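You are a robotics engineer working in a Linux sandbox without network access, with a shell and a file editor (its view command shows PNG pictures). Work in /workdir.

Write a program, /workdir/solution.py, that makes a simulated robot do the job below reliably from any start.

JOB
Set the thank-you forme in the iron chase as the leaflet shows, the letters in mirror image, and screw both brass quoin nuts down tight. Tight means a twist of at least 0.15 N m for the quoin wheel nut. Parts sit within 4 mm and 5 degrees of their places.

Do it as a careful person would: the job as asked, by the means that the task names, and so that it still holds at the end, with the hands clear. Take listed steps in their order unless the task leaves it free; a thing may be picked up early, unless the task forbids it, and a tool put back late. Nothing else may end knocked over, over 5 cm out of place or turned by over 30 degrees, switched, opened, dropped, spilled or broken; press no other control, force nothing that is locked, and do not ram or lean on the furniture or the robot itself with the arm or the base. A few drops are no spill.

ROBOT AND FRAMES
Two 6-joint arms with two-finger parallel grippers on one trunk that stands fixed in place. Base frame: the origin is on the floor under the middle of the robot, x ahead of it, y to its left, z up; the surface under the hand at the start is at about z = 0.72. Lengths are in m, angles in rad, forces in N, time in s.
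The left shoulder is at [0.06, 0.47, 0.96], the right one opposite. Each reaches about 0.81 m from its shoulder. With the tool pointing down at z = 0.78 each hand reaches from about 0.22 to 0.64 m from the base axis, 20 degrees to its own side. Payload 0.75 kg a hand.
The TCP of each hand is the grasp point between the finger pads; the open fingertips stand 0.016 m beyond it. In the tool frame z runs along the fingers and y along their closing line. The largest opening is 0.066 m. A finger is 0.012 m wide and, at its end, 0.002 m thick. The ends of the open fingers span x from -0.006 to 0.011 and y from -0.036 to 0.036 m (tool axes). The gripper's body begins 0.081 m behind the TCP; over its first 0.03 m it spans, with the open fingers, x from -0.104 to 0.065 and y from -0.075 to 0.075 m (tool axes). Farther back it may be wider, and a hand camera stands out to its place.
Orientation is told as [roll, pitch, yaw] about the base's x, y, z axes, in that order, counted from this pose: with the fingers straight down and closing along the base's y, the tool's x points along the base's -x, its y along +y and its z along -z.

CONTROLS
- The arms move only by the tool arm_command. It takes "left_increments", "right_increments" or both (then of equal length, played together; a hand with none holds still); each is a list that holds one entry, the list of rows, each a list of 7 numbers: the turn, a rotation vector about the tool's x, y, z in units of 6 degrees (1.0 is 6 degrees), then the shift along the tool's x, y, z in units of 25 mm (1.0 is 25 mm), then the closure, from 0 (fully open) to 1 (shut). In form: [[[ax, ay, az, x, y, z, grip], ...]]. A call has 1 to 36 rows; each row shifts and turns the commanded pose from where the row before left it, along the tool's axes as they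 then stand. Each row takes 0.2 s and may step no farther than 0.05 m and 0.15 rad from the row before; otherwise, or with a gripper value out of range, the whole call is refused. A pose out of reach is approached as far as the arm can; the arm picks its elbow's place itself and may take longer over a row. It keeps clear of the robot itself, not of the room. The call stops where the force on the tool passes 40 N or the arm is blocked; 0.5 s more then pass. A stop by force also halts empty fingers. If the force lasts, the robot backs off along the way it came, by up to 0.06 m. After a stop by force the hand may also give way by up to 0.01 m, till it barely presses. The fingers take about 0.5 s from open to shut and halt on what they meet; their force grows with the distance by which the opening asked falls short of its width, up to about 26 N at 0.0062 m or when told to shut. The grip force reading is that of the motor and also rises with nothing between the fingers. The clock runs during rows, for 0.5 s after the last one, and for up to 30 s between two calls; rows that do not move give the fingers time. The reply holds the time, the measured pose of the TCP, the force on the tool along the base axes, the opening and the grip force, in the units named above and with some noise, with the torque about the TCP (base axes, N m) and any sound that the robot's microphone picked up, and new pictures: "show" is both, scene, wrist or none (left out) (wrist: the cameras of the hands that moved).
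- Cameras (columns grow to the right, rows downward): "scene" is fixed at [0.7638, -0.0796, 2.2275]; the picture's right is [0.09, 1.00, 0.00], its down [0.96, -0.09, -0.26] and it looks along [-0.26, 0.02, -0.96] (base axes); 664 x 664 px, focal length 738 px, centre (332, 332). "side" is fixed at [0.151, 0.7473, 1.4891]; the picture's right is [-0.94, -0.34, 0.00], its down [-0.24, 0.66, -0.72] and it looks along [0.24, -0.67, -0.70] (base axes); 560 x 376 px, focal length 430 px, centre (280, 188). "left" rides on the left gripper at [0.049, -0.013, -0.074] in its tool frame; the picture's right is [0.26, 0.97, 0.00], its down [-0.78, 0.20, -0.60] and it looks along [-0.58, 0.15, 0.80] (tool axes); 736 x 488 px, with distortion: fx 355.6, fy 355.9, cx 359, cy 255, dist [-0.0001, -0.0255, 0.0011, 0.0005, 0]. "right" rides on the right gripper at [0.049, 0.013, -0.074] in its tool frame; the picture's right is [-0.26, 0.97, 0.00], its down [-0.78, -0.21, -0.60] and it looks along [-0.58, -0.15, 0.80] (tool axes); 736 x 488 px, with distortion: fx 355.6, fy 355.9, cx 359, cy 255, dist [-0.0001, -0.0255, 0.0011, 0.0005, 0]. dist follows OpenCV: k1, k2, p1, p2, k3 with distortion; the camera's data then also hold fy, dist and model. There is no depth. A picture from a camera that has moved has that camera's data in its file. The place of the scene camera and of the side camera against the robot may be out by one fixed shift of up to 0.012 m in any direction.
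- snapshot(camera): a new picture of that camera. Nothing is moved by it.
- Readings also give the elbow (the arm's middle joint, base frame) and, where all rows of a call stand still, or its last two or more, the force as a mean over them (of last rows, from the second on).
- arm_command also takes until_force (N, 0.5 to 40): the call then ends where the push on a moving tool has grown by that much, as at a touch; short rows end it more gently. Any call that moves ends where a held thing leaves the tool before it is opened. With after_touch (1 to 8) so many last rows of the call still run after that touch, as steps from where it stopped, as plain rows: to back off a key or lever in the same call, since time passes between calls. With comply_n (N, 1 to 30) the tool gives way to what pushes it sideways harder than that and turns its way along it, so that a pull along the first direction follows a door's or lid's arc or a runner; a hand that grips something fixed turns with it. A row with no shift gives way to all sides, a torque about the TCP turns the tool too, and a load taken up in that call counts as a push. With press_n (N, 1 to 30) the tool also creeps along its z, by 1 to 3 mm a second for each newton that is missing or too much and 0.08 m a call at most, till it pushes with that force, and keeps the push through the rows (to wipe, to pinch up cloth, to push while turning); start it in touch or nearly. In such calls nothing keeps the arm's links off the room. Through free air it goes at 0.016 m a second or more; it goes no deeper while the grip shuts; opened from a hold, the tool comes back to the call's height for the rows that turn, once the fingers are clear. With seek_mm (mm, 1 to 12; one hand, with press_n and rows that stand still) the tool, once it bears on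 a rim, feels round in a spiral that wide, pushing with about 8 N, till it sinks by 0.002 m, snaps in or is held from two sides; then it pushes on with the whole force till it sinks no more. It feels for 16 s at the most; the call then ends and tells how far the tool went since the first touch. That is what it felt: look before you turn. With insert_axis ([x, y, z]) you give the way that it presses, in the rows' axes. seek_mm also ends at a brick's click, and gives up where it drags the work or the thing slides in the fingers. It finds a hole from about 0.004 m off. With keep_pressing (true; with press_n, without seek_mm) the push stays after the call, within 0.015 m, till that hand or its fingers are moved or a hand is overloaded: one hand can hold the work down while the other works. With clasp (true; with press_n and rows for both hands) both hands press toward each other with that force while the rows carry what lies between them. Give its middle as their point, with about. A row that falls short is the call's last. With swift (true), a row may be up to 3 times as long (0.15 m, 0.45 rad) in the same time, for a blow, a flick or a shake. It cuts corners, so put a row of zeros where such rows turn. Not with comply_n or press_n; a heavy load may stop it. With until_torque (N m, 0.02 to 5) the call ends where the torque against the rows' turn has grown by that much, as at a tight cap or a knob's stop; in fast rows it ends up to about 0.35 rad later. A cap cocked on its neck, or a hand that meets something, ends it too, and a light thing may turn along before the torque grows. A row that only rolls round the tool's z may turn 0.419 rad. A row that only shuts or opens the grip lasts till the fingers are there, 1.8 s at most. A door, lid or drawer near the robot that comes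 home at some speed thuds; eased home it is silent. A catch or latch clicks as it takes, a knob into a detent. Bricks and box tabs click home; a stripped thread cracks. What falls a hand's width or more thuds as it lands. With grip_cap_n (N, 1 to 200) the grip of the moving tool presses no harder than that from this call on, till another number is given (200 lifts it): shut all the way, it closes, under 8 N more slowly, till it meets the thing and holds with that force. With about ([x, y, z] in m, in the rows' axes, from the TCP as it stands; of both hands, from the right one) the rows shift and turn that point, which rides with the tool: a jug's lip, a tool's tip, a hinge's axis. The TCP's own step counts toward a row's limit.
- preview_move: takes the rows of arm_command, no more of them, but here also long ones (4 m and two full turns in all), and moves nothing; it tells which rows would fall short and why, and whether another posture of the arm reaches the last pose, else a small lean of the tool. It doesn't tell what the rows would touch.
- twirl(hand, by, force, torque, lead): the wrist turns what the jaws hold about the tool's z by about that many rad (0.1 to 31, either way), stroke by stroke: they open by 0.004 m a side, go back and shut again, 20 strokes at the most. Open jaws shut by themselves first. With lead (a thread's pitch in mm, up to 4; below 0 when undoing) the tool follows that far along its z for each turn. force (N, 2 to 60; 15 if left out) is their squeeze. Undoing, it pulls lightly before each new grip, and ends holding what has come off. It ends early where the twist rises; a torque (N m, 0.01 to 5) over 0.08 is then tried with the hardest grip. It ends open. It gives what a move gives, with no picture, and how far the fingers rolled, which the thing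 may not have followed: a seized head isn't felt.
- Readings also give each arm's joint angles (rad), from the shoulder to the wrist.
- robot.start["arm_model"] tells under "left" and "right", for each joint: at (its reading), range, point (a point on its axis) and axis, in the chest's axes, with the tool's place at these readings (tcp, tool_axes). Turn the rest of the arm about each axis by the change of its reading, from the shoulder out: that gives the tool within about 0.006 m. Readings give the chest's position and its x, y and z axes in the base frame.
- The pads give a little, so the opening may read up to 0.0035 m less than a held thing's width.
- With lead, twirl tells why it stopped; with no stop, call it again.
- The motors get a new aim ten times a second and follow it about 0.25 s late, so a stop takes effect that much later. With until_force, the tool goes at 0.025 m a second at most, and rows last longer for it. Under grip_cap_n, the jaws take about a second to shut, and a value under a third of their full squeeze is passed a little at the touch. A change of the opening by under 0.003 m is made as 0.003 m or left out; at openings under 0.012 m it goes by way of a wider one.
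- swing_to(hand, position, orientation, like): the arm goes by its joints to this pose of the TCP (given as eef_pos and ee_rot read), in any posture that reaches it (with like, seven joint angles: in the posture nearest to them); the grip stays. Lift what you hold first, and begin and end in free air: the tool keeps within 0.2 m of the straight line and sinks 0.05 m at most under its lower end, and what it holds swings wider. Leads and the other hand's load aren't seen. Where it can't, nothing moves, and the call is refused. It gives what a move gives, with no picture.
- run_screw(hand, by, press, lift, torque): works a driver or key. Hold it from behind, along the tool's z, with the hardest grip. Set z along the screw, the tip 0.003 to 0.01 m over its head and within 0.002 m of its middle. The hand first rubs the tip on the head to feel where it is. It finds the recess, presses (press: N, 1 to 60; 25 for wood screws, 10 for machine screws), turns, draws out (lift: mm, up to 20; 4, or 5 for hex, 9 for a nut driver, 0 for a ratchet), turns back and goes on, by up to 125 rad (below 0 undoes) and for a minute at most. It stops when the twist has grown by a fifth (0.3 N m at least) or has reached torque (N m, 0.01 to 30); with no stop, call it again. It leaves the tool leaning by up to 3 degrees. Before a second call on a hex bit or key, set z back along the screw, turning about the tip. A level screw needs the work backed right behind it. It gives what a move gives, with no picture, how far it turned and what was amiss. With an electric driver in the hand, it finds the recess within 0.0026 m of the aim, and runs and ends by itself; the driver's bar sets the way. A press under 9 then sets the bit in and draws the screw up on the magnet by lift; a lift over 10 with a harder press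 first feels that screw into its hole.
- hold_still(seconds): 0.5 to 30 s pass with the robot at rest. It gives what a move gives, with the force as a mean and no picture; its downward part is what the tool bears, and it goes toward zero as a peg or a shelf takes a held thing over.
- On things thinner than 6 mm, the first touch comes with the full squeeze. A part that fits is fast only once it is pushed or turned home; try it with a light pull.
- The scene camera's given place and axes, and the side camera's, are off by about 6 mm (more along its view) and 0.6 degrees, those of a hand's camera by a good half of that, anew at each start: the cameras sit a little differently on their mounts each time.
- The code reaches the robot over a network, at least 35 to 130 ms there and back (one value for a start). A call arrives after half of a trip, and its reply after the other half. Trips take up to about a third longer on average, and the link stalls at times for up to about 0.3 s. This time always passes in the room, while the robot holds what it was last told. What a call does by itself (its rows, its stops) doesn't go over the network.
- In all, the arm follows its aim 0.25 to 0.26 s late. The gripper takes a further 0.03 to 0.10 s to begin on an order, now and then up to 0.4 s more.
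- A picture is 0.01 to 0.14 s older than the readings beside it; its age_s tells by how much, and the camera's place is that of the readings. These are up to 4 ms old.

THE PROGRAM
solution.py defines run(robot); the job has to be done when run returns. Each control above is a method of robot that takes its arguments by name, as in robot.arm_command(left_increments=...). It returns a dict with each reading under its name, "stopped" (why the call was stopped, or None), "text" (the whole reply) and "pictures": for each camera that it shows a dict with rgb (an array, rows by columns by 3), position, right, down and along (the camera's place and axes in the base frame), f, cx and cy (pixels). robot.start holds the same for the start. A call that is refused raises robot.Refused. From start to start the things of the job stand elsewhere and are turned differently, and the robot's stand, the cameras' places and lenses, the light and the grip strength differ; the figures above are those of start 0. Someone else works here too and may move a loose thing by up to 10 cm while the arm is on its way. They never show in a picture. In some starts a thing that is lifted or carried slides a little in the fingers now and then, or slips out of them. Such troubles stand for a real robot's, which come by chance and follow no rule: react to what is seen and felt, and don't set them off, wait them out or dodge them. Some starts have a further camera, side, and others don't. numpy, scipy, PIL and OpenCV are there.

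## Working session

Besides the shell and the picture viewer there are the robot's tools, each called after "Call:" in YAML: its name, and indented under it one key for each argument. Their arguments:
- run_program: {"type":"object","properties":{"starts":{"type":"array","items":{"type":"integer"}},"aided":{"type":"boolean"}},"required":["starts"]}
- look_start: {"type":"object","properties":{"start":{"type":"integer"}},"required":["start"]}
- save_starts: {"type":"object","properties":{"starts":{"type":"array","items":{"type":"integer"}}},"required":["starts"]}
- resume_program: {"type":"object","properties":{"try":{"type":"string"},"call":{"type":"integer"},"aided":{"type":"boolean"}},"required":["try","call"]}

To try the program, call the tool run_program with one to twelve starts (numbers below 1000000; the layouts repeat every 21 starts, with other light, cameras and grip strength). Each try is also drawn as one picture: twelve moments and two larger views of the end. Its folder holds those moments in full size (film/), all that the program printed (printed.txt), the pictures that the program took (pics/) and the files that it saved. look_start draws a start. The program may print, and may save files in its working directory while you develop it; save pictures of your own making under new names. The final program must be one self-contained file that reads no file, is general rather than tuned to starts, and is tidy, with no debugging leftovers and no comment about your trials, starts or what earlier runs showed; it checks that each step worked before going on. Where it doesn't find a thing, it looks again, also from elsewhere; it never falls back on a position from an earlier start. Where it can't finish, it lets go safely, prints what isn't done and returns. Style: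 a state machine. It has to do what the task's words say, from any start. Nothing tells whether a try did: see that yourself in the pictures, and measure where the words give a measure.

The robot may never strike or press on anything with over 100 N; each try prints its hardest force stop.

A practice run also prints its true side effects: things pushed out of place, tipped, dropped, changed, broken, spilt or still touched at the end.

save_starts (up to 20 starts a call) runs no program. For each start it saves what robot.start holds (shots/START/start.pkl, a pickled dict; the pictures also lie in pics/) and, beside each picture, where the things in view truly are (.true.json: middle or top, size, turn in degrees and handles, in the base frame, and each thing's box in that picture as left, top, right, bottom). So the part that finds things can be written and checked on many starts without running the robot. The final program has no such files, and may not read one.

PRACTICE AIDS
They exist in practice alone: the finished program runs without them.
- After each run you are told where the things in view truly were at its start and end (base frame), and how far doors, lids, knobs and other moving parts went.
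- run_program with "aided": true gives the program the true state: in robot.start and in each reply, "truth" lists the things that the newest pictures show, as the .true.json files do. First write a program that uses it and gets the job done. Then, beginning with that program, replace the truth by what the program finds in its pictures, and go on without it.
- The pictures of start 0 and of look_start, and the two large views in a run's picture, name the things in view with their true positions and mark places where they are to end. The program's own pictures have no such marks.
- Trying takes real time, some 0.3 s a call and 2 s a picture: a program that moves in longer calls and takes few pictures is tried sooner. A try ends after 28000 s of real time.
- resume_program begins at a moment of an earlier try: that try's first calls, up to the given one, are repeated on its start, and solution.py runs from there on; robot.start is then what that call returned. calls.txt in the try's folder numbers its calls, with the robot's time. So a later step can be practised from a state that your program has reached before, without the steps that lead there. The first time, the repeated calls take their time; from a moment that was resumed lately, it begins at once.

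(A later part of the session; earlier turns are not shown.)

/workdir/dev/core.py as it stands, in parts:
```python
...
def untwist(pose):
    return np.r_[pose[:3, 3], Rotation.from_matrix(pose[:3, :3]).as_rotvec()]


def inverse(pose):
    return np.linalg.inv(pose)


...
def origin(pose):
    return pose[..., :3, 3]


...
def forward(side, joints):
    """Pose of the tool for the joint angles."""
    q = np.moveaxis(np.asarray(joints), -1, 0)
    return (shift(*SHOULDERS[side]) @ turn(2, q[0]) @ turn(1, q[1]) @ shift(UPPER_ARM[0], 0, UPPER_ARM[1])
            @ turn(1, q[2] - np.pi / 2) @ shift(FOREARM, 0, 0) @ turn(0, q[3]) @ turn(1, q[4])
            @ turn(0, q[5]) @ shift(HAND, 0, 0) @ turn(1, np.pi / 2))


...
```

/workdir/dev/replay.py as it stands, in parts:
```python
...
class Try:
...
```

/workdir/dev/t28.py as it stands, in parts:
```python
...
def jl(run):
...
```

```bash
cd /workdir; cat src/90_job.py; cat dev/hook.py dev/build.py dev/resume.py dev/x1.py
```

```text
# ------------------------------------------------------------------ the job

PARKS = {"left": hand_pose(340, 517, 930, 0.17), "right": hand_pose(340, -517, 930, -0.17)}
# Views of the chase: the spot in it (for the left arm), the camera's distance, the hand's facing and the slant.
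CHASE_VIEWS = [((0, 0), 330, 0.0, 0.2), ((0, 0), 270, 1.1, 0.3), ((-40, 40), 190, 2.0, 0.3), ((40, 40), 170, 0.6, 0.1),
               ((-40, -40), 170, -0.5, 0.2), ((0, 0), 270, -1.2, 0.3), ((-40, 40), 200, -2.1, 0.3)]
MOST_SETBACKS = 12
MOST_PUSHES = 9


class Job:
    """The state machine. A state is a method that does one step, checks it and returns the next state."""

    def __init__(self, robot):
        self.robot, self.room = robot, Room()
        self.arms = [Arm(robot, side) for side in SHOULDERS]
        self.to_do = forme()
        self.calibration = self.coverage = None
        self.thing = self.plan = self.source = None
        self.expected = []
        self.setbacks = self.pushes = 0

    @property
    def slot(self):
        return self.to_do[0]

    @property
    def goal(self):
        return self.room.chase @ self.slot.pose

    def run(self):
        state = self.prepare
        while state:
            state = self.step(state)

    def step(self, state):
        try:
            return state()
        except (Setback, self.robot.Refused) as setback:
            print(f"{state.__name__}: {setback}")
            self.setbacks += 1
            return self.recover if self.setbacks < MOST_SETBACKS else self.finish

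    # Moves and looks that several states share.

    def nearest_arm(self, point):
        return min(self.arms, key=lambda arm: length(point - SHOULDERS[arm.side]))

    def park(self, arm):
        if not arm.parked:
            arm.drift = np.eye(4)
            arm.follow(self.room.route(arm, PARKS[arm.side]))
            arm.parked = True

    def travel(self, arm, pose, opening=None):
        """Takes an arm to a pose, with the other one out of its way."""
        for other in self.arms:
            if other is not arm:
                self.park(other)
        self.arm, arm.parked, arm.drift = arm, False, np.eye(4)
        if opening is not None:
            arm.asked_opening = opening
        arm.follow(self.room.route(arm, pose))

    def view_from_above(self, arm, sights, distance, facing=None, slant=0.0):
        pose = self.room.viewpoint(arm, sights, distance, facing, slant)
        if pose is None:
            return None
        self.travel(arm, pose, FULL_OPENING)
        return arm.look()

    def lift(self, height=HOVER):
        self.arm.glide(raised(self.arm.pose, height))

    def align(self, view):
        """Corrects the arm's pose, and the view's, by where the chase shows."""
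        found = fit_pose([view], chase_shape, self.room.chase, [1, 1, 0.6, 0.003, 0.003, 0.003], (6, 5, 4),
                         self.room.boxes() + self.room.studs())
        if found.matched > 25 and found.share > 0.5 and length(found.values[:3]) < 2.5:
            correction = self.room.chase @ inverse(found.pose)
            self.arm.drift, view.pose = correction @ self.arm.drift, correction @ view.pose

    def locate(self, view, reach):
        """Updates the present thing's pose from a view, and says whether it shows well enough."""
        found = max((find_near(view, Thing(self.thing.kind, pose), reach, self.room.obstacles(self.thing))
                     for pose in [self.thing.pose] + self.expected), key=lambda fitted: fitted.matched * fitted.share)
        sure = found.share > 0.55 and found.matched > 20 and found.doubt[:2].max() < 1.2
        if sure:
            self.thing.pose, self.expected = found.pose, []
        return sure

    def locate_in_chase(self):
        self.arm.grip(FULL_OPENING)
        view = self.arm.look()
        for facing in (0.0, 1.2, -1.2, None):
            if view:
                self.align(view)
                if self.locate(view, 12):
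                    return
            if facing is not None:
                view = self.view_from_above(self.arm, self.thing.box.surface(50), 200, facing)
        self.lose()

    def lose(self):
        """Gives up what was known of the present thing, so that it is searched for."""
        self.room.forget(self.thing)
        self.coverage = Coverage(origin(self.thing.pose), [self.room.leaflet])
        self.arm.load, self.expected = None, []
        raise Setback(f"the {self.thing.kind.name} is not where it was")

    def check_hold(self):
        self.thing.pose = self.arm.pose @ self.arm.in_hand
        if not -4.5 < self.arm.opening - self.plan.width < 2:
            self.lose()

    def look_at_load(self):
        """Finds how the thing sits in the fingers; gives the view with the thing blanked out."""
        arm = self.arm
        view = arm.look()
        self.check_hold()
        found = find_in_hand(view, arm)
        if found.share > 0.5 and found.matched > 15:
            arm.in_hand = inverse(arm.pose) @ found.pose
        view.hide(Box(arm.pose @ arm.in_hand, arm.load.kind.size).surface(50), 6)
        return view

    def hand_for(self, pose):
        return pose @ inverse(self.arm.in_hand)

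    def let_go(self):
        arm = self.arm
        self.thing.pose = arm.pose @ arm.in_hand
        arm.grip(self.plan.width + RELEASE)
        arm.load = None
        self.lift()

    # The states.

    def prepare(self):
        """Parks the arms, finds the cameras on the hands, and the chase and the leaflet on the table."""
        for arm in self.arms:
            arm.anchor()
            seen = arm.find_mount(self.robot.start["pictures"][arm.side])
            self.park(arm)
            if not seen:
                arm.find_mount(arm.picture())
        scene = View(self.robot.snapshot(camera="scene")["pictures"]["scene"])
        (chase, chase_score), (leaflet, leaflet_score) = find_chase(scene), find_leaflet(scene)
        if chase_score < 0.3:
            raise Setback("the chase is not in sight")
        self.room.chase, self.calibration = chase, Calibration(chase)
        if leaflet_score > 0.5:
            self.room.leaflet = leaflet_box(leaflet)
        return self.calibrate

    def calibrate(self):
        """Measures the chase and each arm's joint offsets."""
        room, calibration = self.room, self.calibration
        for arm in self.arms:
            if arm.errors.any():
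                continue
            mirror = np.sign(SHOULDERS[arm.side][1])
            views = [self.view_from_above(arm, moved(room.chase, FRAME_BAND.points / 2 + (x, mirror * y, 0)),
                                          distance + 15 * self.setbacks, mirror * facing, slant)
                     for (x, y), distance, facing, slant in CHASE_VIEWS]
            if not calibration.add([view for view in views if view]):
                raise Setback("the views of the chase do not agree")
            chase = calibration.chase_at(calibration.values)
            room.leaflet.pose = shift(*origin(chase - room.chase)) @ room.leaflet.pose
            room.chase = chase
        self.calibration, self.coverage = None, Coverage(origin(room.chase), [room.bed(), room.leaflet])
        return self.survey

    def scan(self):
        coverage = self.coverage
        spots = coverage.next_spots(self.arm.side)
        view = self.view_from_above(self.nearest_arm(spots.mean(0)), spots, coverage.DISTANCES[coverage.round],
                                    coverage.FACINGS[coverage.round])
        if view:
            coverage.tick_off(self.room.spot(view)[0])

    def survey(self):
        """Looks over the whole table once."""
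        self.scan()
        return self.choose if self.coverage.roughly_done() else self.survey

    def choose(self):
        """Picks a part for the next slot."""
        if not self.to_do:
            return self.finish
        candidates = [thing for thing in self.room.loose if thing.kind is self.slot.kind]
        if not candidates:
            return self.search
        self.thing = max(candidates, key=lambda thing: thing.score)
        return self.inspect

    def search(self):
        """Looks at another patch of the table for a part that is missing."""
        if not self.coverage.unseen.any() and not self.coverage.next_round():
            return self.finish
        self.scan()
        return self.choose

    def inspect(self):
        """Makes sure from near by what the part is, how it lies and what lies round it."""
        thing = self.thing
        for facing in (None, 1.0):
            view = self.view_from_above(self.nearest_arm(origin(thing.pose)), thing.box.surface(50),
                                        200 + thing.kind.size[0] / 4, facing)
            found = [other for other in self.room.spot(view)[1] if other.kind is thing.kind] if view else []
            if found:
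                self.thing = min(found, key=lambda other: length(origin(other.pose - thing.pose)))
                return self.grasp
        self.lose()

    def grasp(self):
        thing = self.thing
        plan = self.plan = plan_transfer(self.room, self.arms, self.slot, thing)
        arm = plan.arm
        self.travel(arm, raised(thing.pose @ plan.grip, HOVER), FULL_OPENING)
        found = find_near(arm.look(), thing, 7, self.room.obstacles(thing))
        if found.share < 0.5:
            raise Setback("the part does not show under the hand")
        hand = found.pose @ plan.grip
        above = raised(hand, max(thing.kind.size[2] + 5 - tip_of(plan.grip)[2], 0))
        arm.asked_opening = plan.width + APPROACH
        arm.glide(above)
        arm.settle(above, 1.5)
        arm.glide(hand, 5)
        arm.settle(hand, 1.2, 3)
        if arm.miss(hand) > 4:
            raise Setback("the fingers do not get down beside the part")
        arm.grip(0)
        self.source = arm.pose
        arm.load, arm.in_hand = thing, centred(inverse(arm.pose) @ found.pose, plan.grip)
        self.check_hold()
        self.room.forget(thing)
        self.lift()
        self.look_at_load()
        return self.carry

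    def carry(self):
        self.travel(self.arm, raised(self.plan.target, HOVER - 6) @ self.plan.grip)
        self.check_hold()
        if self.plan.staged:
            return self.stage
        return {QUOIN: self.seat_quoin, NUT: self.start_nut}.get(self.slot.kind, self.set_down)

    def stage(self):
        """Lays the part on the table, to be taken again with another grip or by the other arm."""
        self.look_at_load()
        self.arm.glide(self.hand_for(self.plan.target), 5)
        self.arm.settle(self.hand_for(self.plan.target), 2, 2)
        self.let_go()
        self.thing.pose = self.plan.target
        self.room.loose.append(self.thing)
        return self.inspect

    def lower(self, target, above, within):
        """Lines the load up so far above a pose and lowers it; gives how far it stays above that."""
        arm, hand = self.arm, self.hand_for(target)
        arm.glide(raised(hand, above))
        arm.settle(raised(hand, above), within, 8)
        arm.glide(hand, 4, free=False)
        self.check_hold()
        return tip_of(arm.pose)[2] - tip_of(hand)[2]

    def set_down(self):
        """Lays the part on the chase's bed, near its slot."""
        arm = self.arm
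        self.align(self.look_at_load())
        target = self.plan.target
        if self.lower(target, 25, 1.0) > 3.5:
            raise Setback("the part does not get down to the bed")
        self.let_go()
        self.thing.pose = level(*origin(self.thing.pose)[:2], BED, heading(self.thing.pose))
        self.room.placed[self.slot], self.pushes = self.thing, 0
        return self.nudge

    def nudge(self):
        """Pushes the part towards the far left corner, a stroke at a time, until it sits in its slot."""
        thing, room = self.thing, self.room
        self.locate_in_chase()
        gaps = gaps_to(room.chase, thing, self.goal)
        for axis in np.argsort(-gaps):
            push = gaps[axis] > 1.5 and self.pushes < MOST_PUSHES and plan_push(room, self.arms, thing, self.goal, axis, 3)
            if push:
                self.push(push)
                return self.nudge
        if gaps.max() > 3.5 and self.pushes == MOST_PUSHES:
            self.pushes = 0
            raise Setback("the part does not go into its slot")
        for slot, other in room.placed.items():
            if other is not thing and other.overlaps(thing):
                other.pose = room.chase @ slot.pose
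        return self.next_slot

    def push(self, push):
        arm = push.arm
        self.pushes += 1
        self.travel(arm, raised(push.start, 24), push.opening)
        arm.settle(raised(push.start, 24), 1.2)
        arm.glide(push.start, 5)
        arm.settle(push.start, 1.2, 2)
        if tip_of(arm.pose)[2] - tip_of(push.start)[2] > 3.5:
            self.lift()
            return
        arm.glide(push.end, 2.5, free=False)
        self.expected = [push.outcome]
        back = origin(push.start - push.end)
        arm.glide(shift(*back * min(1, 6 / length(back))) @ push.end, free=False)
        self.lift()

    def seat_quoin(self):
        """Lowers the quoin over its stud as far as the fingers can follow, and lets it drop home."""
        arm = self.arm
        self.align(self.look_at_load())
        target = self.plan.target
        if self.lower(target, 15.5, 0.5) > 2.5:
            raise Setback("the quoin does not go over its stud")
        self.let_go()
        self.thing.pose = raised(target, -8.5)
        self.room.placed[self.slot] = self.thing
        self.locate_in_chase()
        return self.next_slot

    def start_nut(self):
        self.align(self.look_at_load())
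        self.lower(self.plan.target, 7, 0.5)
        return None

    def next_slot(self):
        self.to_do.pop(0)
        self.setbacks = 0
        return self.choose

    def recover(self):
        """Gets the hand clear after a setback and goes on from what it holds."""
        arm = self.arm
        if self.calibration or self.room.chase is None:
            return self.calibrate if self.calibration else self.prepare
        if not arm.load:
            arm.grip(min(arm.opening + RELEASE, FULL_OPENING))
        self.lift(max(0, TABLE + 55 - tip_of(arm.pose)[2]))
        if arm.load:
            return self.carry
        return self.nudge if self.slot in self.room.placed else self.choose

    def finish(self):
        for arm in self.arms:
            self.park(arm)
        if self.to_do:
            print("Not done:", ", ".join(slot.kind.name for slot in self.to_do))
        return None


def run(robot):
    Job(robot).run()
import pickle, time, traceback, io, zlib, base64
np.set_printoptions(precision=1, suppress=True, linewidth=200)


class Recorder:
    """Development aid: keeps every reply so that a try can be replayed."""
    def __init__(self, robot):
        self.robot, self.start, self.Refused = robot, robot.start, robot.Refused
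        self.file = open('calls.pkl', 'wb'); self.n = 0; self.truth = {}; self.last = robot.start
        self.keep('start', {}, robot.start)
    def keep(self, name, args, reply):
        r = dict(reply) if isinstance(reply, dict) else reply
        if isinstance(r, dict) and 'time_s' in r: self.last = reply
        if isinstance(r, dict) and r.get('pictures'):
            r['pictures'] = {k: dict(p, rgb=cv2.imencode('.png', p['rgb'])[1]) for k, p in r['pictures'].items()}
        pickle.dump((name, args, r), self.file); self.file.flush()
    def __getattr__(self, name):
        def call(**args):
            self.n += 1
            try: reply = getattr(self.robot, name)(**args)
            except self.Refused as e:
                self.keep(name, args, str(e)); raise
            self.keep(name, args, reply)
            return reply
        return call


def freeze(job, extra=None):
    class P(pickle.Pickler):
        def persistent_id(s, o):
            if o is job.robot: return 'robot'
            if isinstance(o, Kind): return o.name
            if isinstance(o, np.ndarray) and o.ndim == 3 and o.shape[0] > 300 and o.shape[2] == 3: return 'none'
            if isinstance(o, Calibration): return 'none'
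            if isinstance(o, type) and globals().get(o.__name__) is o: return 'class ' + o.__name__
    f = io.BytesIO(); P(f).dump(({k: v for k, v in vars(job).items() if not callable(v)}, extra)); return zlib.compress(f.getvalue())


def thaw(blob, robot):
    class U(pickle.Unpickler):
        def persistent_load(s, k):
            if k.startswith('class '): return globals()[k[6:]]
            return robot if k == 'robot' else None if k == 'none' else [x for x in KINDS if x.name == k][0]
    d, extra = U(io.BytesIO(zlib.decompress(blob))).load(); job = Job(robot); vars(job).update(d); return job, extra


LOG = None
def log(*a):
    if LOG: print(*a, file=LOG, flush=True)
def xyw(P): return '%.1f %.1f %.1f %.1fd' % (*origin(P), np.degrees(heading(P)))
def tilt_of(P): return round(float(np.degrees(np.arccos(min(1, abs(P[2, 2]))))))


def instrument(job):
    rb = job.robot; G = globals(); states = open('states.pkl', 'wb')
    def truth_of(thing):
        best = None
        for t in rb.last.get('truth') or []:
            c = np.array(t['centre']) * 1000; d = c - origin(thing @ shift(0, 0, 7))
            if best is None or length(d[:2]) < length(best[0][:2]): best = d, t
        return '' if best is None or length(best[0][:2]) > 15 else ' true-fit %s z%.1f %.1fd' % (best[0][:2], best[1]['foot_top_z'][0] * 1000 - origin(thing)[2], wrap(best[1]['yaw'] - np.degrees(heading(thing)), 90))
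    def wrapf(name, after):
        f = G[name]
        def g(*a, **k):
            r = f(*a, **k); after(r, *a, **k); return r
        G[name] = g
    wrapf('find_near', lambda r, v, t, *a: log('   #%d near' % rb.n, t.kind.name, 'sh %.2f n %d' % (r.share, r.matched), 'moved', untwist(inverse(t.pose) @ r.pose) * [1, 1, 1, 57, 57, 57], 'doubt', r.doubt[:3], truth_of(r.pose)))
    wrapf('find_in_hand', lambda r, v, a: log('   #%d in hand sh %.2f n %d' % (rb.n, r.share, r.matched), r.values * [1, 1, 1, 57, 57, 57], 'open %.1f' % a.opening, truth_of(r.pose)))
    wrapf('plan_transfer', lambda p, *a: log('   plan', p.arm.side, 'tilt', tilt_of(p.grip), 'tip', tip_of(p.grip), 'w', p.width, 'staged' if p.staged else 'gap %s' % origin(job.goal - p.target)[:2], xyw(p.target)))
    wrapf('plan_push', lambda p, room, arms, t, goal, axis, *a: log('   push axis', axis, 'gaps', gaps_to(room.chase, t, goal), *(['NONE'] if p is None else [p.arm.side, 'tilt', tilt_of(p.start), 'open', p.opening, 'stroke %.1f' % length(origin(p.end - p.start))])))
    def wrapm(cls, name, after, before=lambda *a, **k: None):
        f = getattr(cls, name)
        def g(*a, **k):
            b = before(*a, **k); r = f(*a, **k); after(b, r, *a, **k); return r
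        setattr(cls, name, g)
    wrapm(Arm, 'settle', lambda b, r, a, T, *x: log('     settle %.1f -> %.1f in %d' % (b[0], a.miss(T), rb.n - b[1])), lambda a, T, *x: (a.miss(T), rb.n))
    wrapm(Arm, 'glide', lambda b, r, a, T, *x, **k: k.get('free', True) or log('     #%d contact glide miss' % rb.n, tip_of(a.pose) - tip_of(T), 'F', a.force))
    wrapm(Job, 'align', lambda b, r, j, v: log('     align', tip_of(j.arm.pose) - b), lambda j, v: tip_of(j.arm.pose))
    wrapm(Room, 'spot', lambda b, r, *a: log('   #%d spot' % rb.n, ' '.join('%s:%.2f' % (t.kind.name[:3], t.score) for t in r[1])))
    step = job.step
    def logged(state):
        log('#%d t%.0f cpu%.0f %s %s' % (rb.n, rb.last['time_s'], time.process_time(), state.__name__, job.slot.kind.name if job.to_do else ''))
        pickle.dump((rb.n, state.__name__, freeze(job)), states); states.flush()
        return step(state)
    job.step = logged


def run(robot):
    global LOG
    LOG = open('log.txt', 'w'); robot = Recorder(robot); G = globals(); real = print
    G['print'] = lambda *a, **k: (real(*a, **k), k or real('!! #%d' % robot.n, *a, file=LOG, flush=True))
    try:
        job, first = thaw(base64.b64decode(RESUME[1]), robot)[0], RESUME[0] if 'RESUME' in G else None
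    except NameError:
        job, first = Job(robot), 'prepare'
        if 'SLOTS' in G: job.to_do = [job.to_do[i] for i in SLOTS]
    instrument(job)
    try:
        state = getattr(job, first)
        while state: state = job.step(state)
        pickle.dump((robot.n, 'end', freeze(job)), open('states.pkl', 'ab'))
        if 'after' in G: after(job)
    except Exception:
        traceback.print_exc(); log(traceback.format_exc())
import glob,sys
def core(): return '\n\n'.join(open(f).read().strip('\n')+'\n' for f in sorted(glob.glob('/workdir/src/*.py')))
if __name__=='__main__':
    s=core()
    open('/workdir/dev/core.py','w').write(s)
    if len(sys.argv)>1:
        for f in sys.argv[1:]:
            if f!='final': s+='\n\n'+open('/workdir/dev/'+f).read()
        open('/workdir/solution.py','w').write(s)
"""resume.py RUN STATECALL [STATE] extra.py...: builds a solution that goes on from a recorded state."""
from replay import *
import build
T=Try(sys.argv[1]); rest=sys.argv[3:]; name=rest.pop(0) if rest and not rest[0].endswith('.py') else None
n=int(sys.argv[2]); x=[x for x in T.states if x[0]==n and name in (None,x[1])][0]
import base64
open('/workdir/solution.py','w').write(build.core()+'\n\n'+open('hook.py').read()+'\nRESUME = %r\n'%((x[1],base64.b64encode(x[2]).decode()),)+''.join('\n'+open(f).read() for f in rest)); print(x[1])
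def end(job):
    a = job.arm; rb = job.robot; seat = job.goal; nut = job.thing
    H = job.hand_for(job.plan.target)
    a.follow(seat @ turn(2, -np.linspace(0, 1.0, 10)) @ inverse(seat) @ H, free=False)
    a.grip(NUT_OPENING); a.load = None; job.lift(20)
    a, hands = plan_strokes(job.room, job.arms, nut, seat); print(a.side, len(hands), tilt_of(hands[0]))
    job.travel(a, raised(hands[0], 20), NUT_OPENING); a.glide(hands[0], 5); total = 1.0; tight = 0
    def height():
        v = a.look(); job.align(v)
        f = max((fit_pose([v], NUT.shape, raised(seat, h), [.4, .4, 2, 0, 0, 0], (8, 5, 4)) for h in (0, 3, 6)), key=lambda f: f.matched)
        return '%s sh %.2f' % (origin(inverse(seat) @ f.pose), f.share)
    for k in range(40):
        h = height() if k % 3 == 0 or tight else ''
        a.settle(hands[0], 1.5, 2); a.grip(0); w = a.opening
        a.follow(hands, free=False, rest=2); total += .1 * (len(hands) - 1)
        tq = np.array(a.reply[a.side + '_ft_torque']); lag = (backward(a.side, a.aim) - a.joints) * 1000
        line = 'k%d tot %.1f open %.1f/%.1f tz %.2f lag6 %.0f miss %s F %s %s %s' % (k, total, w, a.opening, tq @ a.pose[:3, 2], lag[5], tip_of(a.pose) - tip_of(hands[-1]), a.force, h, [l for l in a.reply['text'].split('\n') if 'sound' in l or 'heard' in l] or '')
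        log(line); tight += lag[5] > 18
        a.grip(NUT_OPENING)
        if tight >= 3: break
        a.follow(hands[::-1])
    log(height())
    job.lift()
Job.end = end
```

```bash
cd /workdir/dev; cat replay.py t28.py t29.py; cat ../runs/012_start10/log.txt | head -60; ls ../runs/012_start10 ../runs/011_start10
```

```text
"""Helpers to look into a recorded try."""
from fake import *
import core,viz,io,zlib,sys
src=open('/workdir/dev/hook.py').read(); exec(src[:src.index('LOG = None')],core.__dict__)
np.set_printoptions(precision=1,suppress=True,linewidth=200)
class Try:
    def __init__(s,run):
        s.run=run; s.cs=calls(run); s.states=[]
        with open(f'/workdir/runs/{run}/states.pkl','rb') as f:
            while True:
                try: s.states.append(pickle.load(f))
                except EOFError: break
    def job(s,n,after=False):
        """The job as it entered the state in which call n was made (or the next state)."""
        k=max(i for i,x in enumerate(s.states) if x[0]<n)+after
        r=Holder(); r.start=unpack(s.cs[0][2]); r.Refused=Exception; return core.thaw(s.states[k][2],r)[0]
    def view(s,n,job=None):
        job=job or s.job(n); rep=unpack(s.cs[n][2]); side=list(rep['pictures'])[0]; a=[x for x in job.arms if x.side==side][0]
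        a.read(rep); a.drift=np.eye(4); job.arm=a; return job,a.view_of(rep['pictures'][side])
    def blob(s,n,name=None):
        import base64
        x=[x for x in s.states if x[0]==n and name in (None,x[1])][-1]; return x[1],base64.b64encode(x[2]).decode()
def edges_pic(v,shape,pose,blockers=(),reach=4,im=None,s=1):
    im=viz.pic(v,s) if im is None else im; o=visible_outline(v,shape,pose,blockers).placed(pose)
    if len(o.points):
        px,nr,ok=v.edges(o,reach); p=v.project(o.points); good=ok&(length(px-p)<1.4); viz.dots(im,p[good],(0,255,0),s,1); viz.dots(im,p[~good],(255,0,0),s,1)
    return im
from replay import *
def jl(run):
    T=Try(run); j=T.job(1) if T.states[0][0]==0 and T.states[0][1]!='prepare' else None
    cs=T.cs; r=Holder(); r.start=cs[0][2]; A={s:Arm(r,s) for s in SHOULDERS}; out={}
    if j:
        for a in j.arms: A[a.side].aim=a.aim
    for n,(name,k,rep) in enumerate(cs):
        if name=='swing_to' and not isinstance(rep,str):
            A[k['hand']].aim=frame(Rotation.from_euler('xyz',k['orientation']).as_matrix()@DOWN[:3,:3],np.array(k['position'])*1000); A[k['hand']].read(rep)
        if name!='arm_command' or isinstance(rep,str): continue
        for s,a in A.items():
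            if s+'_increments' not in k: continue
            aims=[backward(s,a.aim)]
            for row in k[s+'_increments'][0]:
                a.aim=a.aim@twist(np.r_[np.array(row[3:6])*25,np.array(row[:3])*ROW_TURN]); aims.append(backward(s,a.aim))
            q0=a.joints; a.read(rep); out[n]=dict(side=s,aims=np.array(aims),q0=q0,q=a.joints,t=rep['time_s'],tip=tip_of(a.reading),open=a.opening,F=a.force,g=row[6],stop=rep['stopped'],show='show' in k,lead0=a.lead(a.joints,0),fr=a.lead(a.joints,1)-a.lead(a.joints,0))
            if rep['stopped']: a.aim=a.reading
    return out
def show(L,ns):
    for n in ns:
        x=L.get(n)
        if x: print(n,len(x['aims'])-1,'dt%.1f'%(x['t']-L.get(n-1,x)['t']),'tip',x['tip'],'op %.1f'%x['open'],'daim',np.round((x['aims'][-1]-x['aims'][0])*1000),'dq',np.round((x['q']-x['q0'])*1000),'lag',np.round((x['aims'][-1]-x['q']-x['lead0'])*1000),'Fz %.0f'%x['F'][2],'S' if x['stop'] else '')
if __name__=='__main__':
    L=jl(sys.argv[1]); 
    for r in sys.argv[2:]:
        a,b=map(int,r.split('-')); show(L,range(a,b+1)); print('fr',L[b]['fr']*1000)
from t28 import *
ims=[]
for run in sys.argv[1:]:
    L=jl(run)
    for s in SHOULDERS:
        N=[];E=[]
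        for n,x in L.items():
            if x['side']!=s or len(x['aims'])<5 or x['stop']: continue
            w=np.sign(x['aims'][-1]-x['aims'][-3])*(np.abs(x['aims'][-1]-x['aims'][-3])>.002)
            if (w[1:3]==0).any(): continue
            q=x['q']+x['lead0']+w*x['fr']; E.append(origin(forward(s,q)-forward(s,x['aims'][-1]))); N.append(n)
        if N: E=np.array(E); ims.append(viz.plot([(N,E[:,k]) for k in range(3)],480,260,yr=(-12,12),title=run+' '+s))
viz.save('a',viz.sheet(ims,2))
#0 t752 cpu0 end nut
!! #3 right 32 0
     align [0.4 0.3 0. ]
     settle 3.4 -> 1.3 in 2
k0 tot 4.1 open 22.5/22.4 tz -0.02 lag6 11 miss [-0.8 -0.5 -0. ] F [ 7.5  6.5 -0.3] [-0.8 -0.2  8. ] sh 0.92 
     settle 3.2 -> 1.4 in 2
k1 tot 7.2 open 22.3/22.3 tz -0.02 lag6 6 miss [-1.8  0.5 -1.1] F [ 6.8  6.2 -6.3]  
     settle 2.9 -> 3.1 in 2
k2 tot 10.3 open 22.4/22.3 tz -0.07 lag6 4 miss [-0.6 -0.4  0.7] F [6.4 5.1 0.1]  
     align [ 0.1  0.1 -0. ]
     settle 3.2 -> 2.0 in 2
k3 tot 13.4 open 22.4/22.4 tz -0.06 lag6 3 miss [-0.7 -0.4  0.3] F [ 4.2  3.3 -0.4] [-0.9  0.   6.1] sh 0.98 
     settle 2.9 -> 3.4 in 2
k4 tot 16.5 open 22.4/22.4 tz -0.07 lag6 4 miss [-1.2  0.1 -3.2] F [11.8  9.8 -6.9]  
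     settle 3.6 -> 1.9 in 2
k5 tot 19.6 open 22.4/22.4 tz -0.03 lag6 7 miss [-0.6 -0.2  0. ] F [ 6.   5.  -0.1]  
     align [0.1 0.1 0. ]
     settle 4.7 -> 2.4 in 2
k6 tot 22.7 open 22.4/22.3 tz -0.06 lag6 3 miss [-0.8  0.3  0.9] F [6.7 5.5 0.2] [-0.8 -0.1  4.3] sh 0.98 
     settle 5.0 -> 5.6 in 2
k7 tot 25.8 open 22.3/22.3 tz -0.08 lag6 8 miss [-0.4 -0.3 -1.2] F [6.2 4.9 0.1]  
     settle 6.1 -> 5.6 in 2
k8 tot 28.9 open 22.3/22.3 tz -0.04 lag6 7 miss [-0.  -0.7 -1.5] F [4.5 3.1 0.1]  
     align [-0.2 -0.1  0.1]
     settle 7.2 -> 6.2 in 2
k9 tot 32.0 open 22.3/22.3 tz -0.09 lag6 13 miss [-0.6 -0.2 -0.4] F [3.3 2.3 0.5] [-0.9  0.   2. ] sh 0.93 
     settle 10.2 -> 10.0 in 2
!! #73 end: stopped in row 4 (right hand): the held thing left the tool; the commanded pose is now the measured one
#73 t970 cpu2 recover nut
#75 t974 cpu2 choose nut
#75 t974 cpu2 inspect nut
   #78 spot nut:0.92 H:0.65
#78 t985 cpu4 grasp nut
   plan left tilt 0 tip [0.  0.  1.5] w 24 staged 279.0 -80.0 720.0 0.0d
   #81 near nut sh 0.88 n 42 moved [ 0.6  0.6 -0.1 -0.  -0.   0. ] doubt [0.1 0.1 0.2] 
     settle 1.2 -> 1.2 in 0
     settle 3.9 -> 0.8 in 2
   #88 in hand sh 1.00 n 37 [-0.5 -0.1  2.2 -0.1 -0.3  0. ] open 22.4 
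#88 t1007 cpu5 carry nut
#89 t1012 cpu5 stage nut
   #90 in hand sh 0.76 n 28 [-0.3  0.2  0.8  0.1 -0.4 -0. ] open 22.4 
     settle 2.0 -> 2.0 in 0
#93 t1018 cpu5 inspect nut
   #97 spot nut:0.91 U:0.74
#97 t1033 cpu6 grasp nut
   plan right tilt 0 tip [0.  0.  1.5] w 24 gap [0. 0.] 454.6 -110.0 742.8 -0.2d
   #99 near nut sh 0.85 n 41 moved [-0.3  0.6 -0.1 -0.   0.  -0. ] doubt [0.1 0.1 0.2] 
     settle 14.0 -> 9.8 in 5
     settle 7.9 -> 5.9 in 3
!! #109 grasp: the fingers do not get down beside the part
#109 t1051 cpu7 recover nut
#111 t1054 cpu7 choose nut
#111 t1054 cpu7 inspect nut
   #113 spot nut:0.91 U:0.74 O:0.73
#113 t1057 cpu8 grasp nut
   plan right tilt 0 tip [0.  0.  1.5] w 24 gap [0. 0.] 454.6 -110.0 742.8 -0.2d
   #115 near nut sh 0.83 n 40 moved [ 0.  -0.2 -0.1 -0.   0.  -0. ] doubt [0.1 0.1 0.2] 
     settle 5.7 -> 3.3 in 5
     settle 6.3 -> 0.6 in 2
   #127 in hand sh 1.00 n 39 [-0.3 -0.1  0.3  0.1 -0.9 -0. ] open 22.5 
../runs/011_start10:
calls.pkl
calls.txt
film
film.png
log.txt
pics
printed.txt
solution.py
states.pkl

../runs/012_start10:
calls.pkl
calls.txt
film
film.png
log.txt
pics
printed.txt
solution.py
states.pkl
```

View /workdir/start0/pics/000_scene.png

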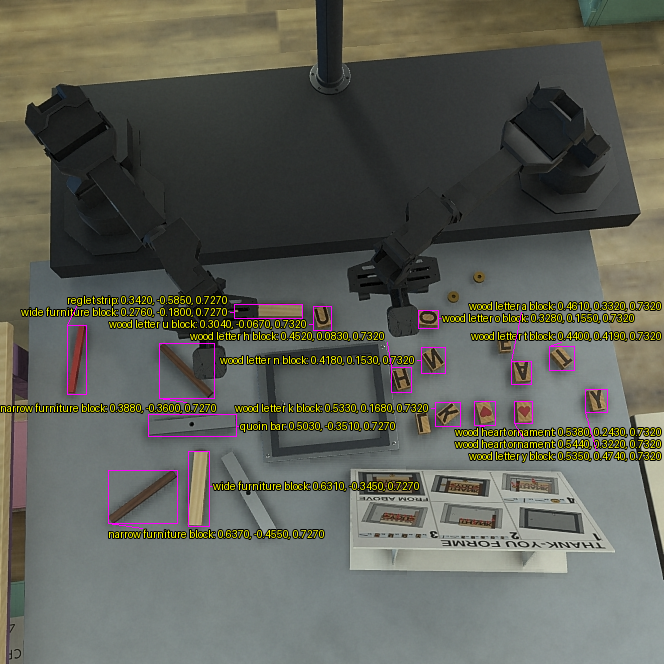

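```bash
cd /workdir/dev; export OMP_NUM_THREADS=1 OPENBLAS_NUM_THREADS=1; cat > t30.py <<'EOF'
from t28 import *
run=sys.argv[1]; L=jl(run); T=Try(run)
a,b=map(int,sys.argv[2].split('-'))
for n in range(a,b+1):
    x=L.get(n)
    if not x: continue
    s=x['side']; A=forward(s,x['aims'][-1]); Q=forward(s,x['q']+x['lead0'])
    txt=[l for l in T.cs[n][2]['text'].split('\n') if not any(l.startswith(k) for k in ('left','right','time','chest','truth'))]
    print(n,len(x['aims'])-1,'g%.2f'%x['g'],'op%.1f'%x['open'],'res',origin(Q)-origin(A),'rot',untwist(inverse(A)@Q)[3:]*1000,'q',np.round(x['q'],2).tolist(),'F',x['F'],' | '.join(txt)[:110])
EOF
python t30.py 012_start10 4-74
```

```text
4 29 g0.47 op35.3 res [ 2.3 -1.6 -8.3] rot [-14.9   3.8   7.5] q [0.73, 0.86, 1.16, 0.03, 1.12, -1.54] F [ 5.5  4.6 -4.7] 
5 7 g0.47 op35.3 res [4.5 3.4 8.3] rot [22.9  0.2 -1.1] q [0.73, 0.89, 1.18, 0.03, 1.06, -1.54] F [1.  1.7 3.5] 
6 1 g0.47 op35.3 res [4.4 3.3 8. ] rot [22.9  0.2 -1.1] q [0.73, 0.89, 1.18, 0.03, 1.06, -1.54] F [1.7 1.8 3.3] 
7 2 g0.47 op35.3 res [ 2.6  1.8 -0.7] rot [7.4 3.2 1. ] q [0.73, 0.89, 1.18, 0.02, 1.07, -1.54] F [ 3.2  2.8 -2.4] 
8 2 g0.47 op35.3 res [ 2.2  0.6 -0.5] rot [2.  4.8 2.5] q [0.73, 0.89, 1.18, 0.02, 1.08, -1.54] F [1.9 2.2 0.2] 
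9 3 g1.00 op22.5 res [ 0.9 -0.1 -1.1] rot [-4.1 -0.2  0.5] q [0.73, 0.89, 1.18, 0.03, 1.08, -1.54] F [2.9 3.  0.3] 
10 35 g1.00 op22.4 res [ -1.9  -2.2 -10.5] rot [21.3  1.5 -9.1] q [0.72, 0.89, 1.19, 0.03, 1.07, 1.54] F [ 7.5  6.5 -0.3] 
11 3 g0.47 op35.4 res [-1.2 -1.2 -9.9] rot [18.   1.4  1.9] q [0.72, 0.89, 1.18, 0.03, 1.07, 1.55] F [ 2.8  2.5 -4.5] 
12 33 g0.47 op35.4 res [ 1.5 -0.9 -9. ] rot [-12.6   2.5   6.9] q [0.73, 0.89, 1.17, 0.03, 1.07, -1.54] F [11.9  9.7 -4.7] 
13 2 g0.47 op35.4 res [ 1.7 -1.2 -8.7] rot [-9.8  4.4  7.1] q [0.73, 0.89, 1.18, 0.02, 1.07, -1.54] F [11.6 10.4 -3.8] 
14 2 g0.47 op35.4 res [ 1.3  2.1 -1.5] rot [ 8.8  5.  -4.2] q [0.73, 0.89, 1.19, 0.02, 1.07, -1.54] F [ 2.3  2.8 -0.9] 
15 3 g1.00 op22.3 res [ 1.6  2.  -0.9] rot [ 6.8  3.  -2.2] q [0.73, 0.89, 1.19, 0.03, 1.07, -1.54] F [-1.6 -1.2 -0.7] 
16 35 g1.00 op22.3 res [ -2.6  -0.7 -11.5] rot [23.9  3.2 -5.4] q [0.72, 0.89, 1.18, 0.03, 1.08, 1.54] F [ 6.8  6.2 -6.3] 
17 3 g0.47 op35.3 res [ -1.5  -0.8 -10.7] rot [18.6 -0.8  1.5] q [0.72, 0.89, 1.18, 0.03, 1.07, 1.55] F [ 6.6  5.9 -5. ] 
18 33 g0.47 op35.3 res [ 1.4 -0.  -9.2] rot [-15.2   1.6   3.7] q [0.73, 0.89, 1.17, 0.03, 1.08, -1.54] F [12.1 10.5 -4.5] 
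19 2 g0.47 op35.3 res [ 1.5 -0.6 -9.1] rot [-16.9  -0.2   4.1] q [0.73, 0.89, 1.17, 0.03, 1.08, -1.54] F [11.2 10.  -4.7] 
20 2 g0.47 op35.3 res [ 0.   0.7 -8.7] rot [-16.3  -0.7   4.5] q [0.73, 0.89, 1.17, 0.03, 1.08, -1.54] F [11.6 10.4 -5.7] 
21 3 g1.00 op22.4 res [-2.  -1.  -9.5] rot [-25.4  -0.7   4.5] q [0.73, 0.89, 1.18, 0.03, 1.08, -1.54] F [ 7.9  8.2 -0.9] 
22 35 g1.00 op22.3 res [-1.5 -1.5 -9.9] rot [22.5 -1.4 -5. ] q [0.72, 0.89, 1.19, 0.03, 1.08, 1.55] F [6.4 5.1 0.1] 
23 3 g0.47 op35.3 res [-0.8 -0.1 -9.4] rot [17.2 -0.4  2. ] q [0.72, 0.89, 1.18, 0.03, 1.07, 1.55] F [ 5.6  4.7 -3.8] 
24 33 g0.47 op35.3 res [ 1.6  0.5 -9.2] rot [-15.8   0.3   6.5] q [0.73, 0.89, 1.17, 0.03, 1.08, -1.54] F [11.9 10.5 -5.9] 
25 1 g0.47 op35.3 res [ 1.3  0.3 -8.8] rot [-15.8   0.3   6.5] q [0.73, 0.89, 1.17, 0.03, 1.08, -1.54] F [11.7 10.5 -5. ] 
26 2 g0.47 op35.3 res [ 2.1 -0.2 -9. ] rot [-13.9  -0.5   6. ] q [0.73, 0.89, 1.18, 0.03, 1.07, -1.54] F [11.7  9.5 -5. ] 
27 2 g0.47 op35.3 res [ 1.6  1.3 -8.6] rot [-9.5  0.3 -0.7] q [0.73, 0.89, 1.18, 0.03, 1.08, -1.54] F [ 9.   8.2 -5.6] 
28 3 g1.00 op22.4 res [-0.3 -0.1 -9.1] rot [-16.6   1.3   1.3] q [0.73, 0.89, 1.18, 0.03, 1.08, -1.54] F [ 8.7  8.1 -1.4] 
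29 35 g1.00 op22.4 res [-1.1 -1.1 -9.9] rot [20.5 -1.6 -4.1] q [0.72, 0.88, 1.19, 0.03, 1.07, 1.55] F [ 4.2  3.3 -0.4] 
30 3 g0.47 op35.4 res [-0.4  0.  -9.6] rot [14.3 -0.7  1.9] q [0.72, 0.88, 1.19, 0.03, 1.07, 1.55] F [ 5.5  4.9 -4.1] 
31 33 g0.47 op35.4 res [ 1.7  1.  -9.2] rot [-16.9   1.5   4.7] q [0.73, 0.89, 1.17, 0.03, 1.08, -1.54] F [11.5  9.7 -5.6] 
32 2 g0.47 op35.4 res [ 1.1  0.5 -8.7] rot [-9.8  1.6  1.4] q [0.73, 0.88, 1.18, 0.03, 1.06, -1.54] F [12.4 10.5 -5.8] 
33 2 g0.47 op35.4 res [3.3 2.1 4.7] rot [12.3  1.8  0.7] q [0.73, 0.89, 1.18, 0.03, 1.08, -1.54] F [-8.1 -7.9  2.1] 
34 3 g1.00 op22.4 res [4.1 2.7 4.6] rot [15.4 -0.1 -0.3] q [0.73, 0.89, 1.18, 0.03, 1.08, -1.54] F [-5.6 -5.3  2.3] 
35 35 g1.00 op22.4 res [ -1.5  -0.5 -13. ] rot [18.8 -0.6 -5.1] q [0.72, 0.89, 1.19, 0.03, 1.06, 1.55] F [11.8  9.8 -6.9] 
36 3 g0.47 op35.4 res [ -0.8   0.1 -10.6] rot [19.6  0.3  2.9] q [0.72, 0.89, 1.18, 0.03, 1.07, 1.55] F [ 3.5  3.1 -5.4] 
37 33 g0.47 op35.4 res [ 2.1  1.2 -7.9] rot [-14.2   1.5   5.8] q [0.73, 0.89, 1.17, 0.03, 1.08, -1.54] F [11.7 10.6 -4. ] 
38 2 g0.47 op35.4 res [ 2.4  1.3 -8. ] rot [-11.8   0.5   0.3] q [0.73, 0.89, 1.17, 0.03, 1.07, -1.54] F [ 8.4  7.1 -5.3] 
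39 2 g0.47 op35.4 res [ 2.3  0.1 -8.8] rot [-7.5 -2.  -0.3] q [0.73, 0.89, 1.18, 0.03, 1.07, -1.54] F [11.3  9.9 -5. ] 
40 3 g1.00 op22.4 res [ 0.4 -1.3 -9.3] rot [-16.6   4.   -0.3] q [0.73, 0.89, 1.19, 0.02, 1.08, -1.54] F [ 2.1  1.9 -2.9] 
41 35 g1.00 op22.4 res [-1.2 -1.1 -9.8] rot [27.2  1.6 -5.3] q [0.72, 0.89, 1.18, 0.03, 1.08, 1.54] F [ 6.   5.  -0.1] 
42 3 g0.47 op35.4 res [ 0.  -0.4 -9.5] rot [19.9 -1.4  3.6] q [0.72, 0.89, 1.18, 0.03, 1.07, 1.56] F [ 4.2  3.5 -4.3] 
43 33 g0.47 op35.4 res [ 2.3  1.8 -7.8] rot [-12.5   1.3   3.8] q [0.73, 0.89, 1.17, 0.03, 1.08, -1.54] F [11.6 10.8 -4.6] 
44 1 g0.47 op35.4 res [ 2.3  1.8 -7.7] rot [-12.5   1.3   3.8] q [0.73, 0.89, 1.17, 0.03, 1.08, -1.54] F [11.3 10.3 -4.7] 
45 2 g0.47 op35.4 res [ 2.3  1.9 -8.2] rot [-9.6  0.5  2.2] q [0.73, 0.89, 1.17, 0.03, 1.07, -1.54] F [10.9 10.4 -4.7] 
46 2 g0.47 op35.4 res [ 2.6  1.9 -8. ] rot [-9.4  1.4 -1.9] q [0.73, 0.89, 1.17, 0.02, 1.09, -1.54] F [ 4.1  4.1 -4.1] 
47 3 g1.00 op22.4 res [ 1.   0.8 -8.5] rot [-16.5  -0.6  -1.9] q [0.73, 0.89, 1.18, 0.03, 1.09, -1.54] F [ 6.8  6.1 -0.7] 
48 35 g1.00 op22.3 res [-1.6 -0.8 -9.3] rot [23.2  1.2 -2.4] q [0.72, 0.88, 1.19, 0.03, 1.07, 1.55] F [6.7 5.5 0.2] 
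49 3 g0.47 op35.3 res [-0.8  0.7 -7.9] rot [15.1  3.2 -2.3] q [0.72, 0.88, 1.19, 0.03, 1.07, 1.55] F [ 0.3 -0.1 -3.2] 
50 33 g0.47 op35.3 res [ 2.4  2.2 -7.9] rot [-16.6  -0.2   2.6] q [0.73, 0.9, 1.16, 0.03, 1.08, -1.54] F [11.1 10.9 -5. ] 
51 2 g0.47 op35.4 res [ 2.3  2.6 -7.6] rot [-12.5  -2.5  -3.7] q [0.73, 0.89, 1.17, 0.03, 1.08, -1.55] F [11.4 10.4 -5.5] 
52 2 g0.47 op35.4 res [ 2.3  2.5 -8.4] rot [-11.4  -1.1   1.2] q [0.73, 0.89, 1.17, 0.03, 1.07, -1.54] F [11.2  9.8 -4.1] 
53 3 g1.00 op22.3 res [ -2.4  -0.7 -10.7] rot [-30.7  -0.1   3.2] q [0.73, 0.89, 1.18, 0.03, 1.08, -1.53] F [ 5.2  5.  -0.8] 
54 35 g1.00 op22.3 res [ -1.5  -1.5 -11.4] rot [30.8  1.6 -6.4] q [0.72, 0.89, 1.18, 0.03, 1.08, 1.54] F [6.2 4.9 0.1] 
55 3 g0.47 op35.3 res [  0.9   0.2 -10.8] rot [16.5  1.6 -1.4] q [0.72, 0.89, 1.18, 0.03, 1.07, 1.55] F [ 6.   5.1 -4.5] 
56 33 g0.47 op35.6 res [ 1.1  4.1 -9.2] rot [-13.1   0.4   2.5] q [0.74, 0.9, 1.16, 0.03, 1.07, -1.54] F [ 6.4  7.  -4.9] 
57 2 g0.47 op35.4 res [-0.1  5.2 -8.9] rot [-13.7  -1.5  -4.3] q [0.74, 0.9, 1.16, 0.03, 1.07, -1.54] F [11.3 10.8 -5.4] 
58 2 g0.47 op35.6 res [ 0.5  4.5 -8.9] rot [-13.4   1.3  -4.9] q [0.73, 0.9, 1.16, 0.03, 1.07, -1.54] F [ 9.4  9.6 -5.2] 
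59 3 g1.00 op22.3 res [ -3.8   1.1 -11. ] rot [-32.6   1.3   2.2] q [0.73, 0.89, 1.18, 0.03, 1.08, -1.53] F [ 3.7  4.5 -0.8] 
60 35 g1.00 op22.3 res [ -1.3  -1.7 -11.7] rot [31.1  0.7 -6.2] q [0.72, 0.89, 1.18, 0.03, 1.08, 1.54] F [4.5 3.1 0.1] 
61 3 g0.47 op35.3 res [  0.5  -0.4 -11.2] rot [19.8  0.6  0.8] q [0.72, 0.89, 1.18, 0.03, 1.07, 1.55] F [ 2.2  1.9 -4.5] 
62 33 g0.47 op35.6 res [-0.6  6.2 -8.8] rot [-15.4  -0.8   1.4] q [0.74, 0.9, 1.16, 0.03, 1.08, -1.53] F [11.  10.6 -4.8] 
63 1 g0.47 op35.6 res [-0.3  5.9 -8.9] rot [-13.4   0.2  -0.6] q [0.74, 0.9, 1.16, 0.03, 1.07, -1.54] F [ 9.8 10.  -5. ] 
64 2 g0.47 op35.3 res [ 1.7  4.  -7.8] rot [-7.   2.7 -0.8] q [0.73, 0.89, 1.17, 0.02, 1.08, -1.54] F [ 3.4  3.5 -4.1] 
65 2 g0.47 op35.7 res [ 3.3  1.  -6.6] rot [-13.    6.6  -2.2] q [0.73, 0.89, 1.16, 0.02, 1.08, -1.54] F [ 8.8  7.4 -3.7] 
66 3 g1.00 op22.3 res [-1.3 -2.  -9.1] rot [-34.2  -0.3   1.9] q [0.73, 0.89, 1.17, 0.03, 1.09, -1.54] F [ 1.2  0.9 -0.1] 
67 35 g1.00 op22.3 res [ -1.8  -1.3 -10.5] rot [ 35.9   1.3 -12.9] q [0.72, 0.89, 1.17, 0.03, 1.09, 1.54] F [3.3 2.3 0.5] 
68 3 g0.47 op35.3 res [ 0.7  0.9 -8.9] rot [21.4  1.3  1.2] q [0.72, 0.89, 1.17, 0.03, 1.08, 1.55] F [ 0.8  0.4 -3.1] 
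69 33 g0.47 op36.0 res [-2.5  8.8 -9.8] rot [-16.   -4.7   2.6] q [0.74, 0.9, 1.15, 0.03, 1.08, -1.53] F [ 6.8  8.8 -4.3] 
70 2 g0.47 op35.7 res [-4.8 10.7 -9.4] rot [-18.3  -7.3  -1.4] q [0.75, 0.9, 1.15, 0.03, 1.08, -1.53] F [ 9.  11.2 -3.5] 
71 2 g0.47 op35.7 res [-5.5 11.5 -9.4] rot [-18.4  -7.   -4.6] q [0.75, 0.9, 1.15, 0.03, 1.08, -1.53] F [ 9.3 11.8 -5. ] 
72 3 g1.00 op19.7 res [-12.1  10.4 -11.5] rot [-37.7  -7.2  -2.7] q [0.75, 0.9, 1.17, 0.03, 1.09, -1.53] F [ 0.3  4.8 -0.8] 
73 35 g1.00 op0.0 res [-15.5  20.8  -8.8] rot [  -15.9    41.4 -3031.4] q [0.76, 0.9, 1.15, 0.04, 1.09, -1.44] F [-5.7 -4.8  0.9] stopped in row 4 (right hand): the held thing left the tool; the commanded pose is now the measured one
74 3 g0.95 op4.1 res [ 4.   4.5 14.1] rot [26.1 -4.5 -0.9] q [0.76, 0.9, 1.15, 0.04, 1.1, -1.44] F [-4.9 -4.5  0.3] 
```

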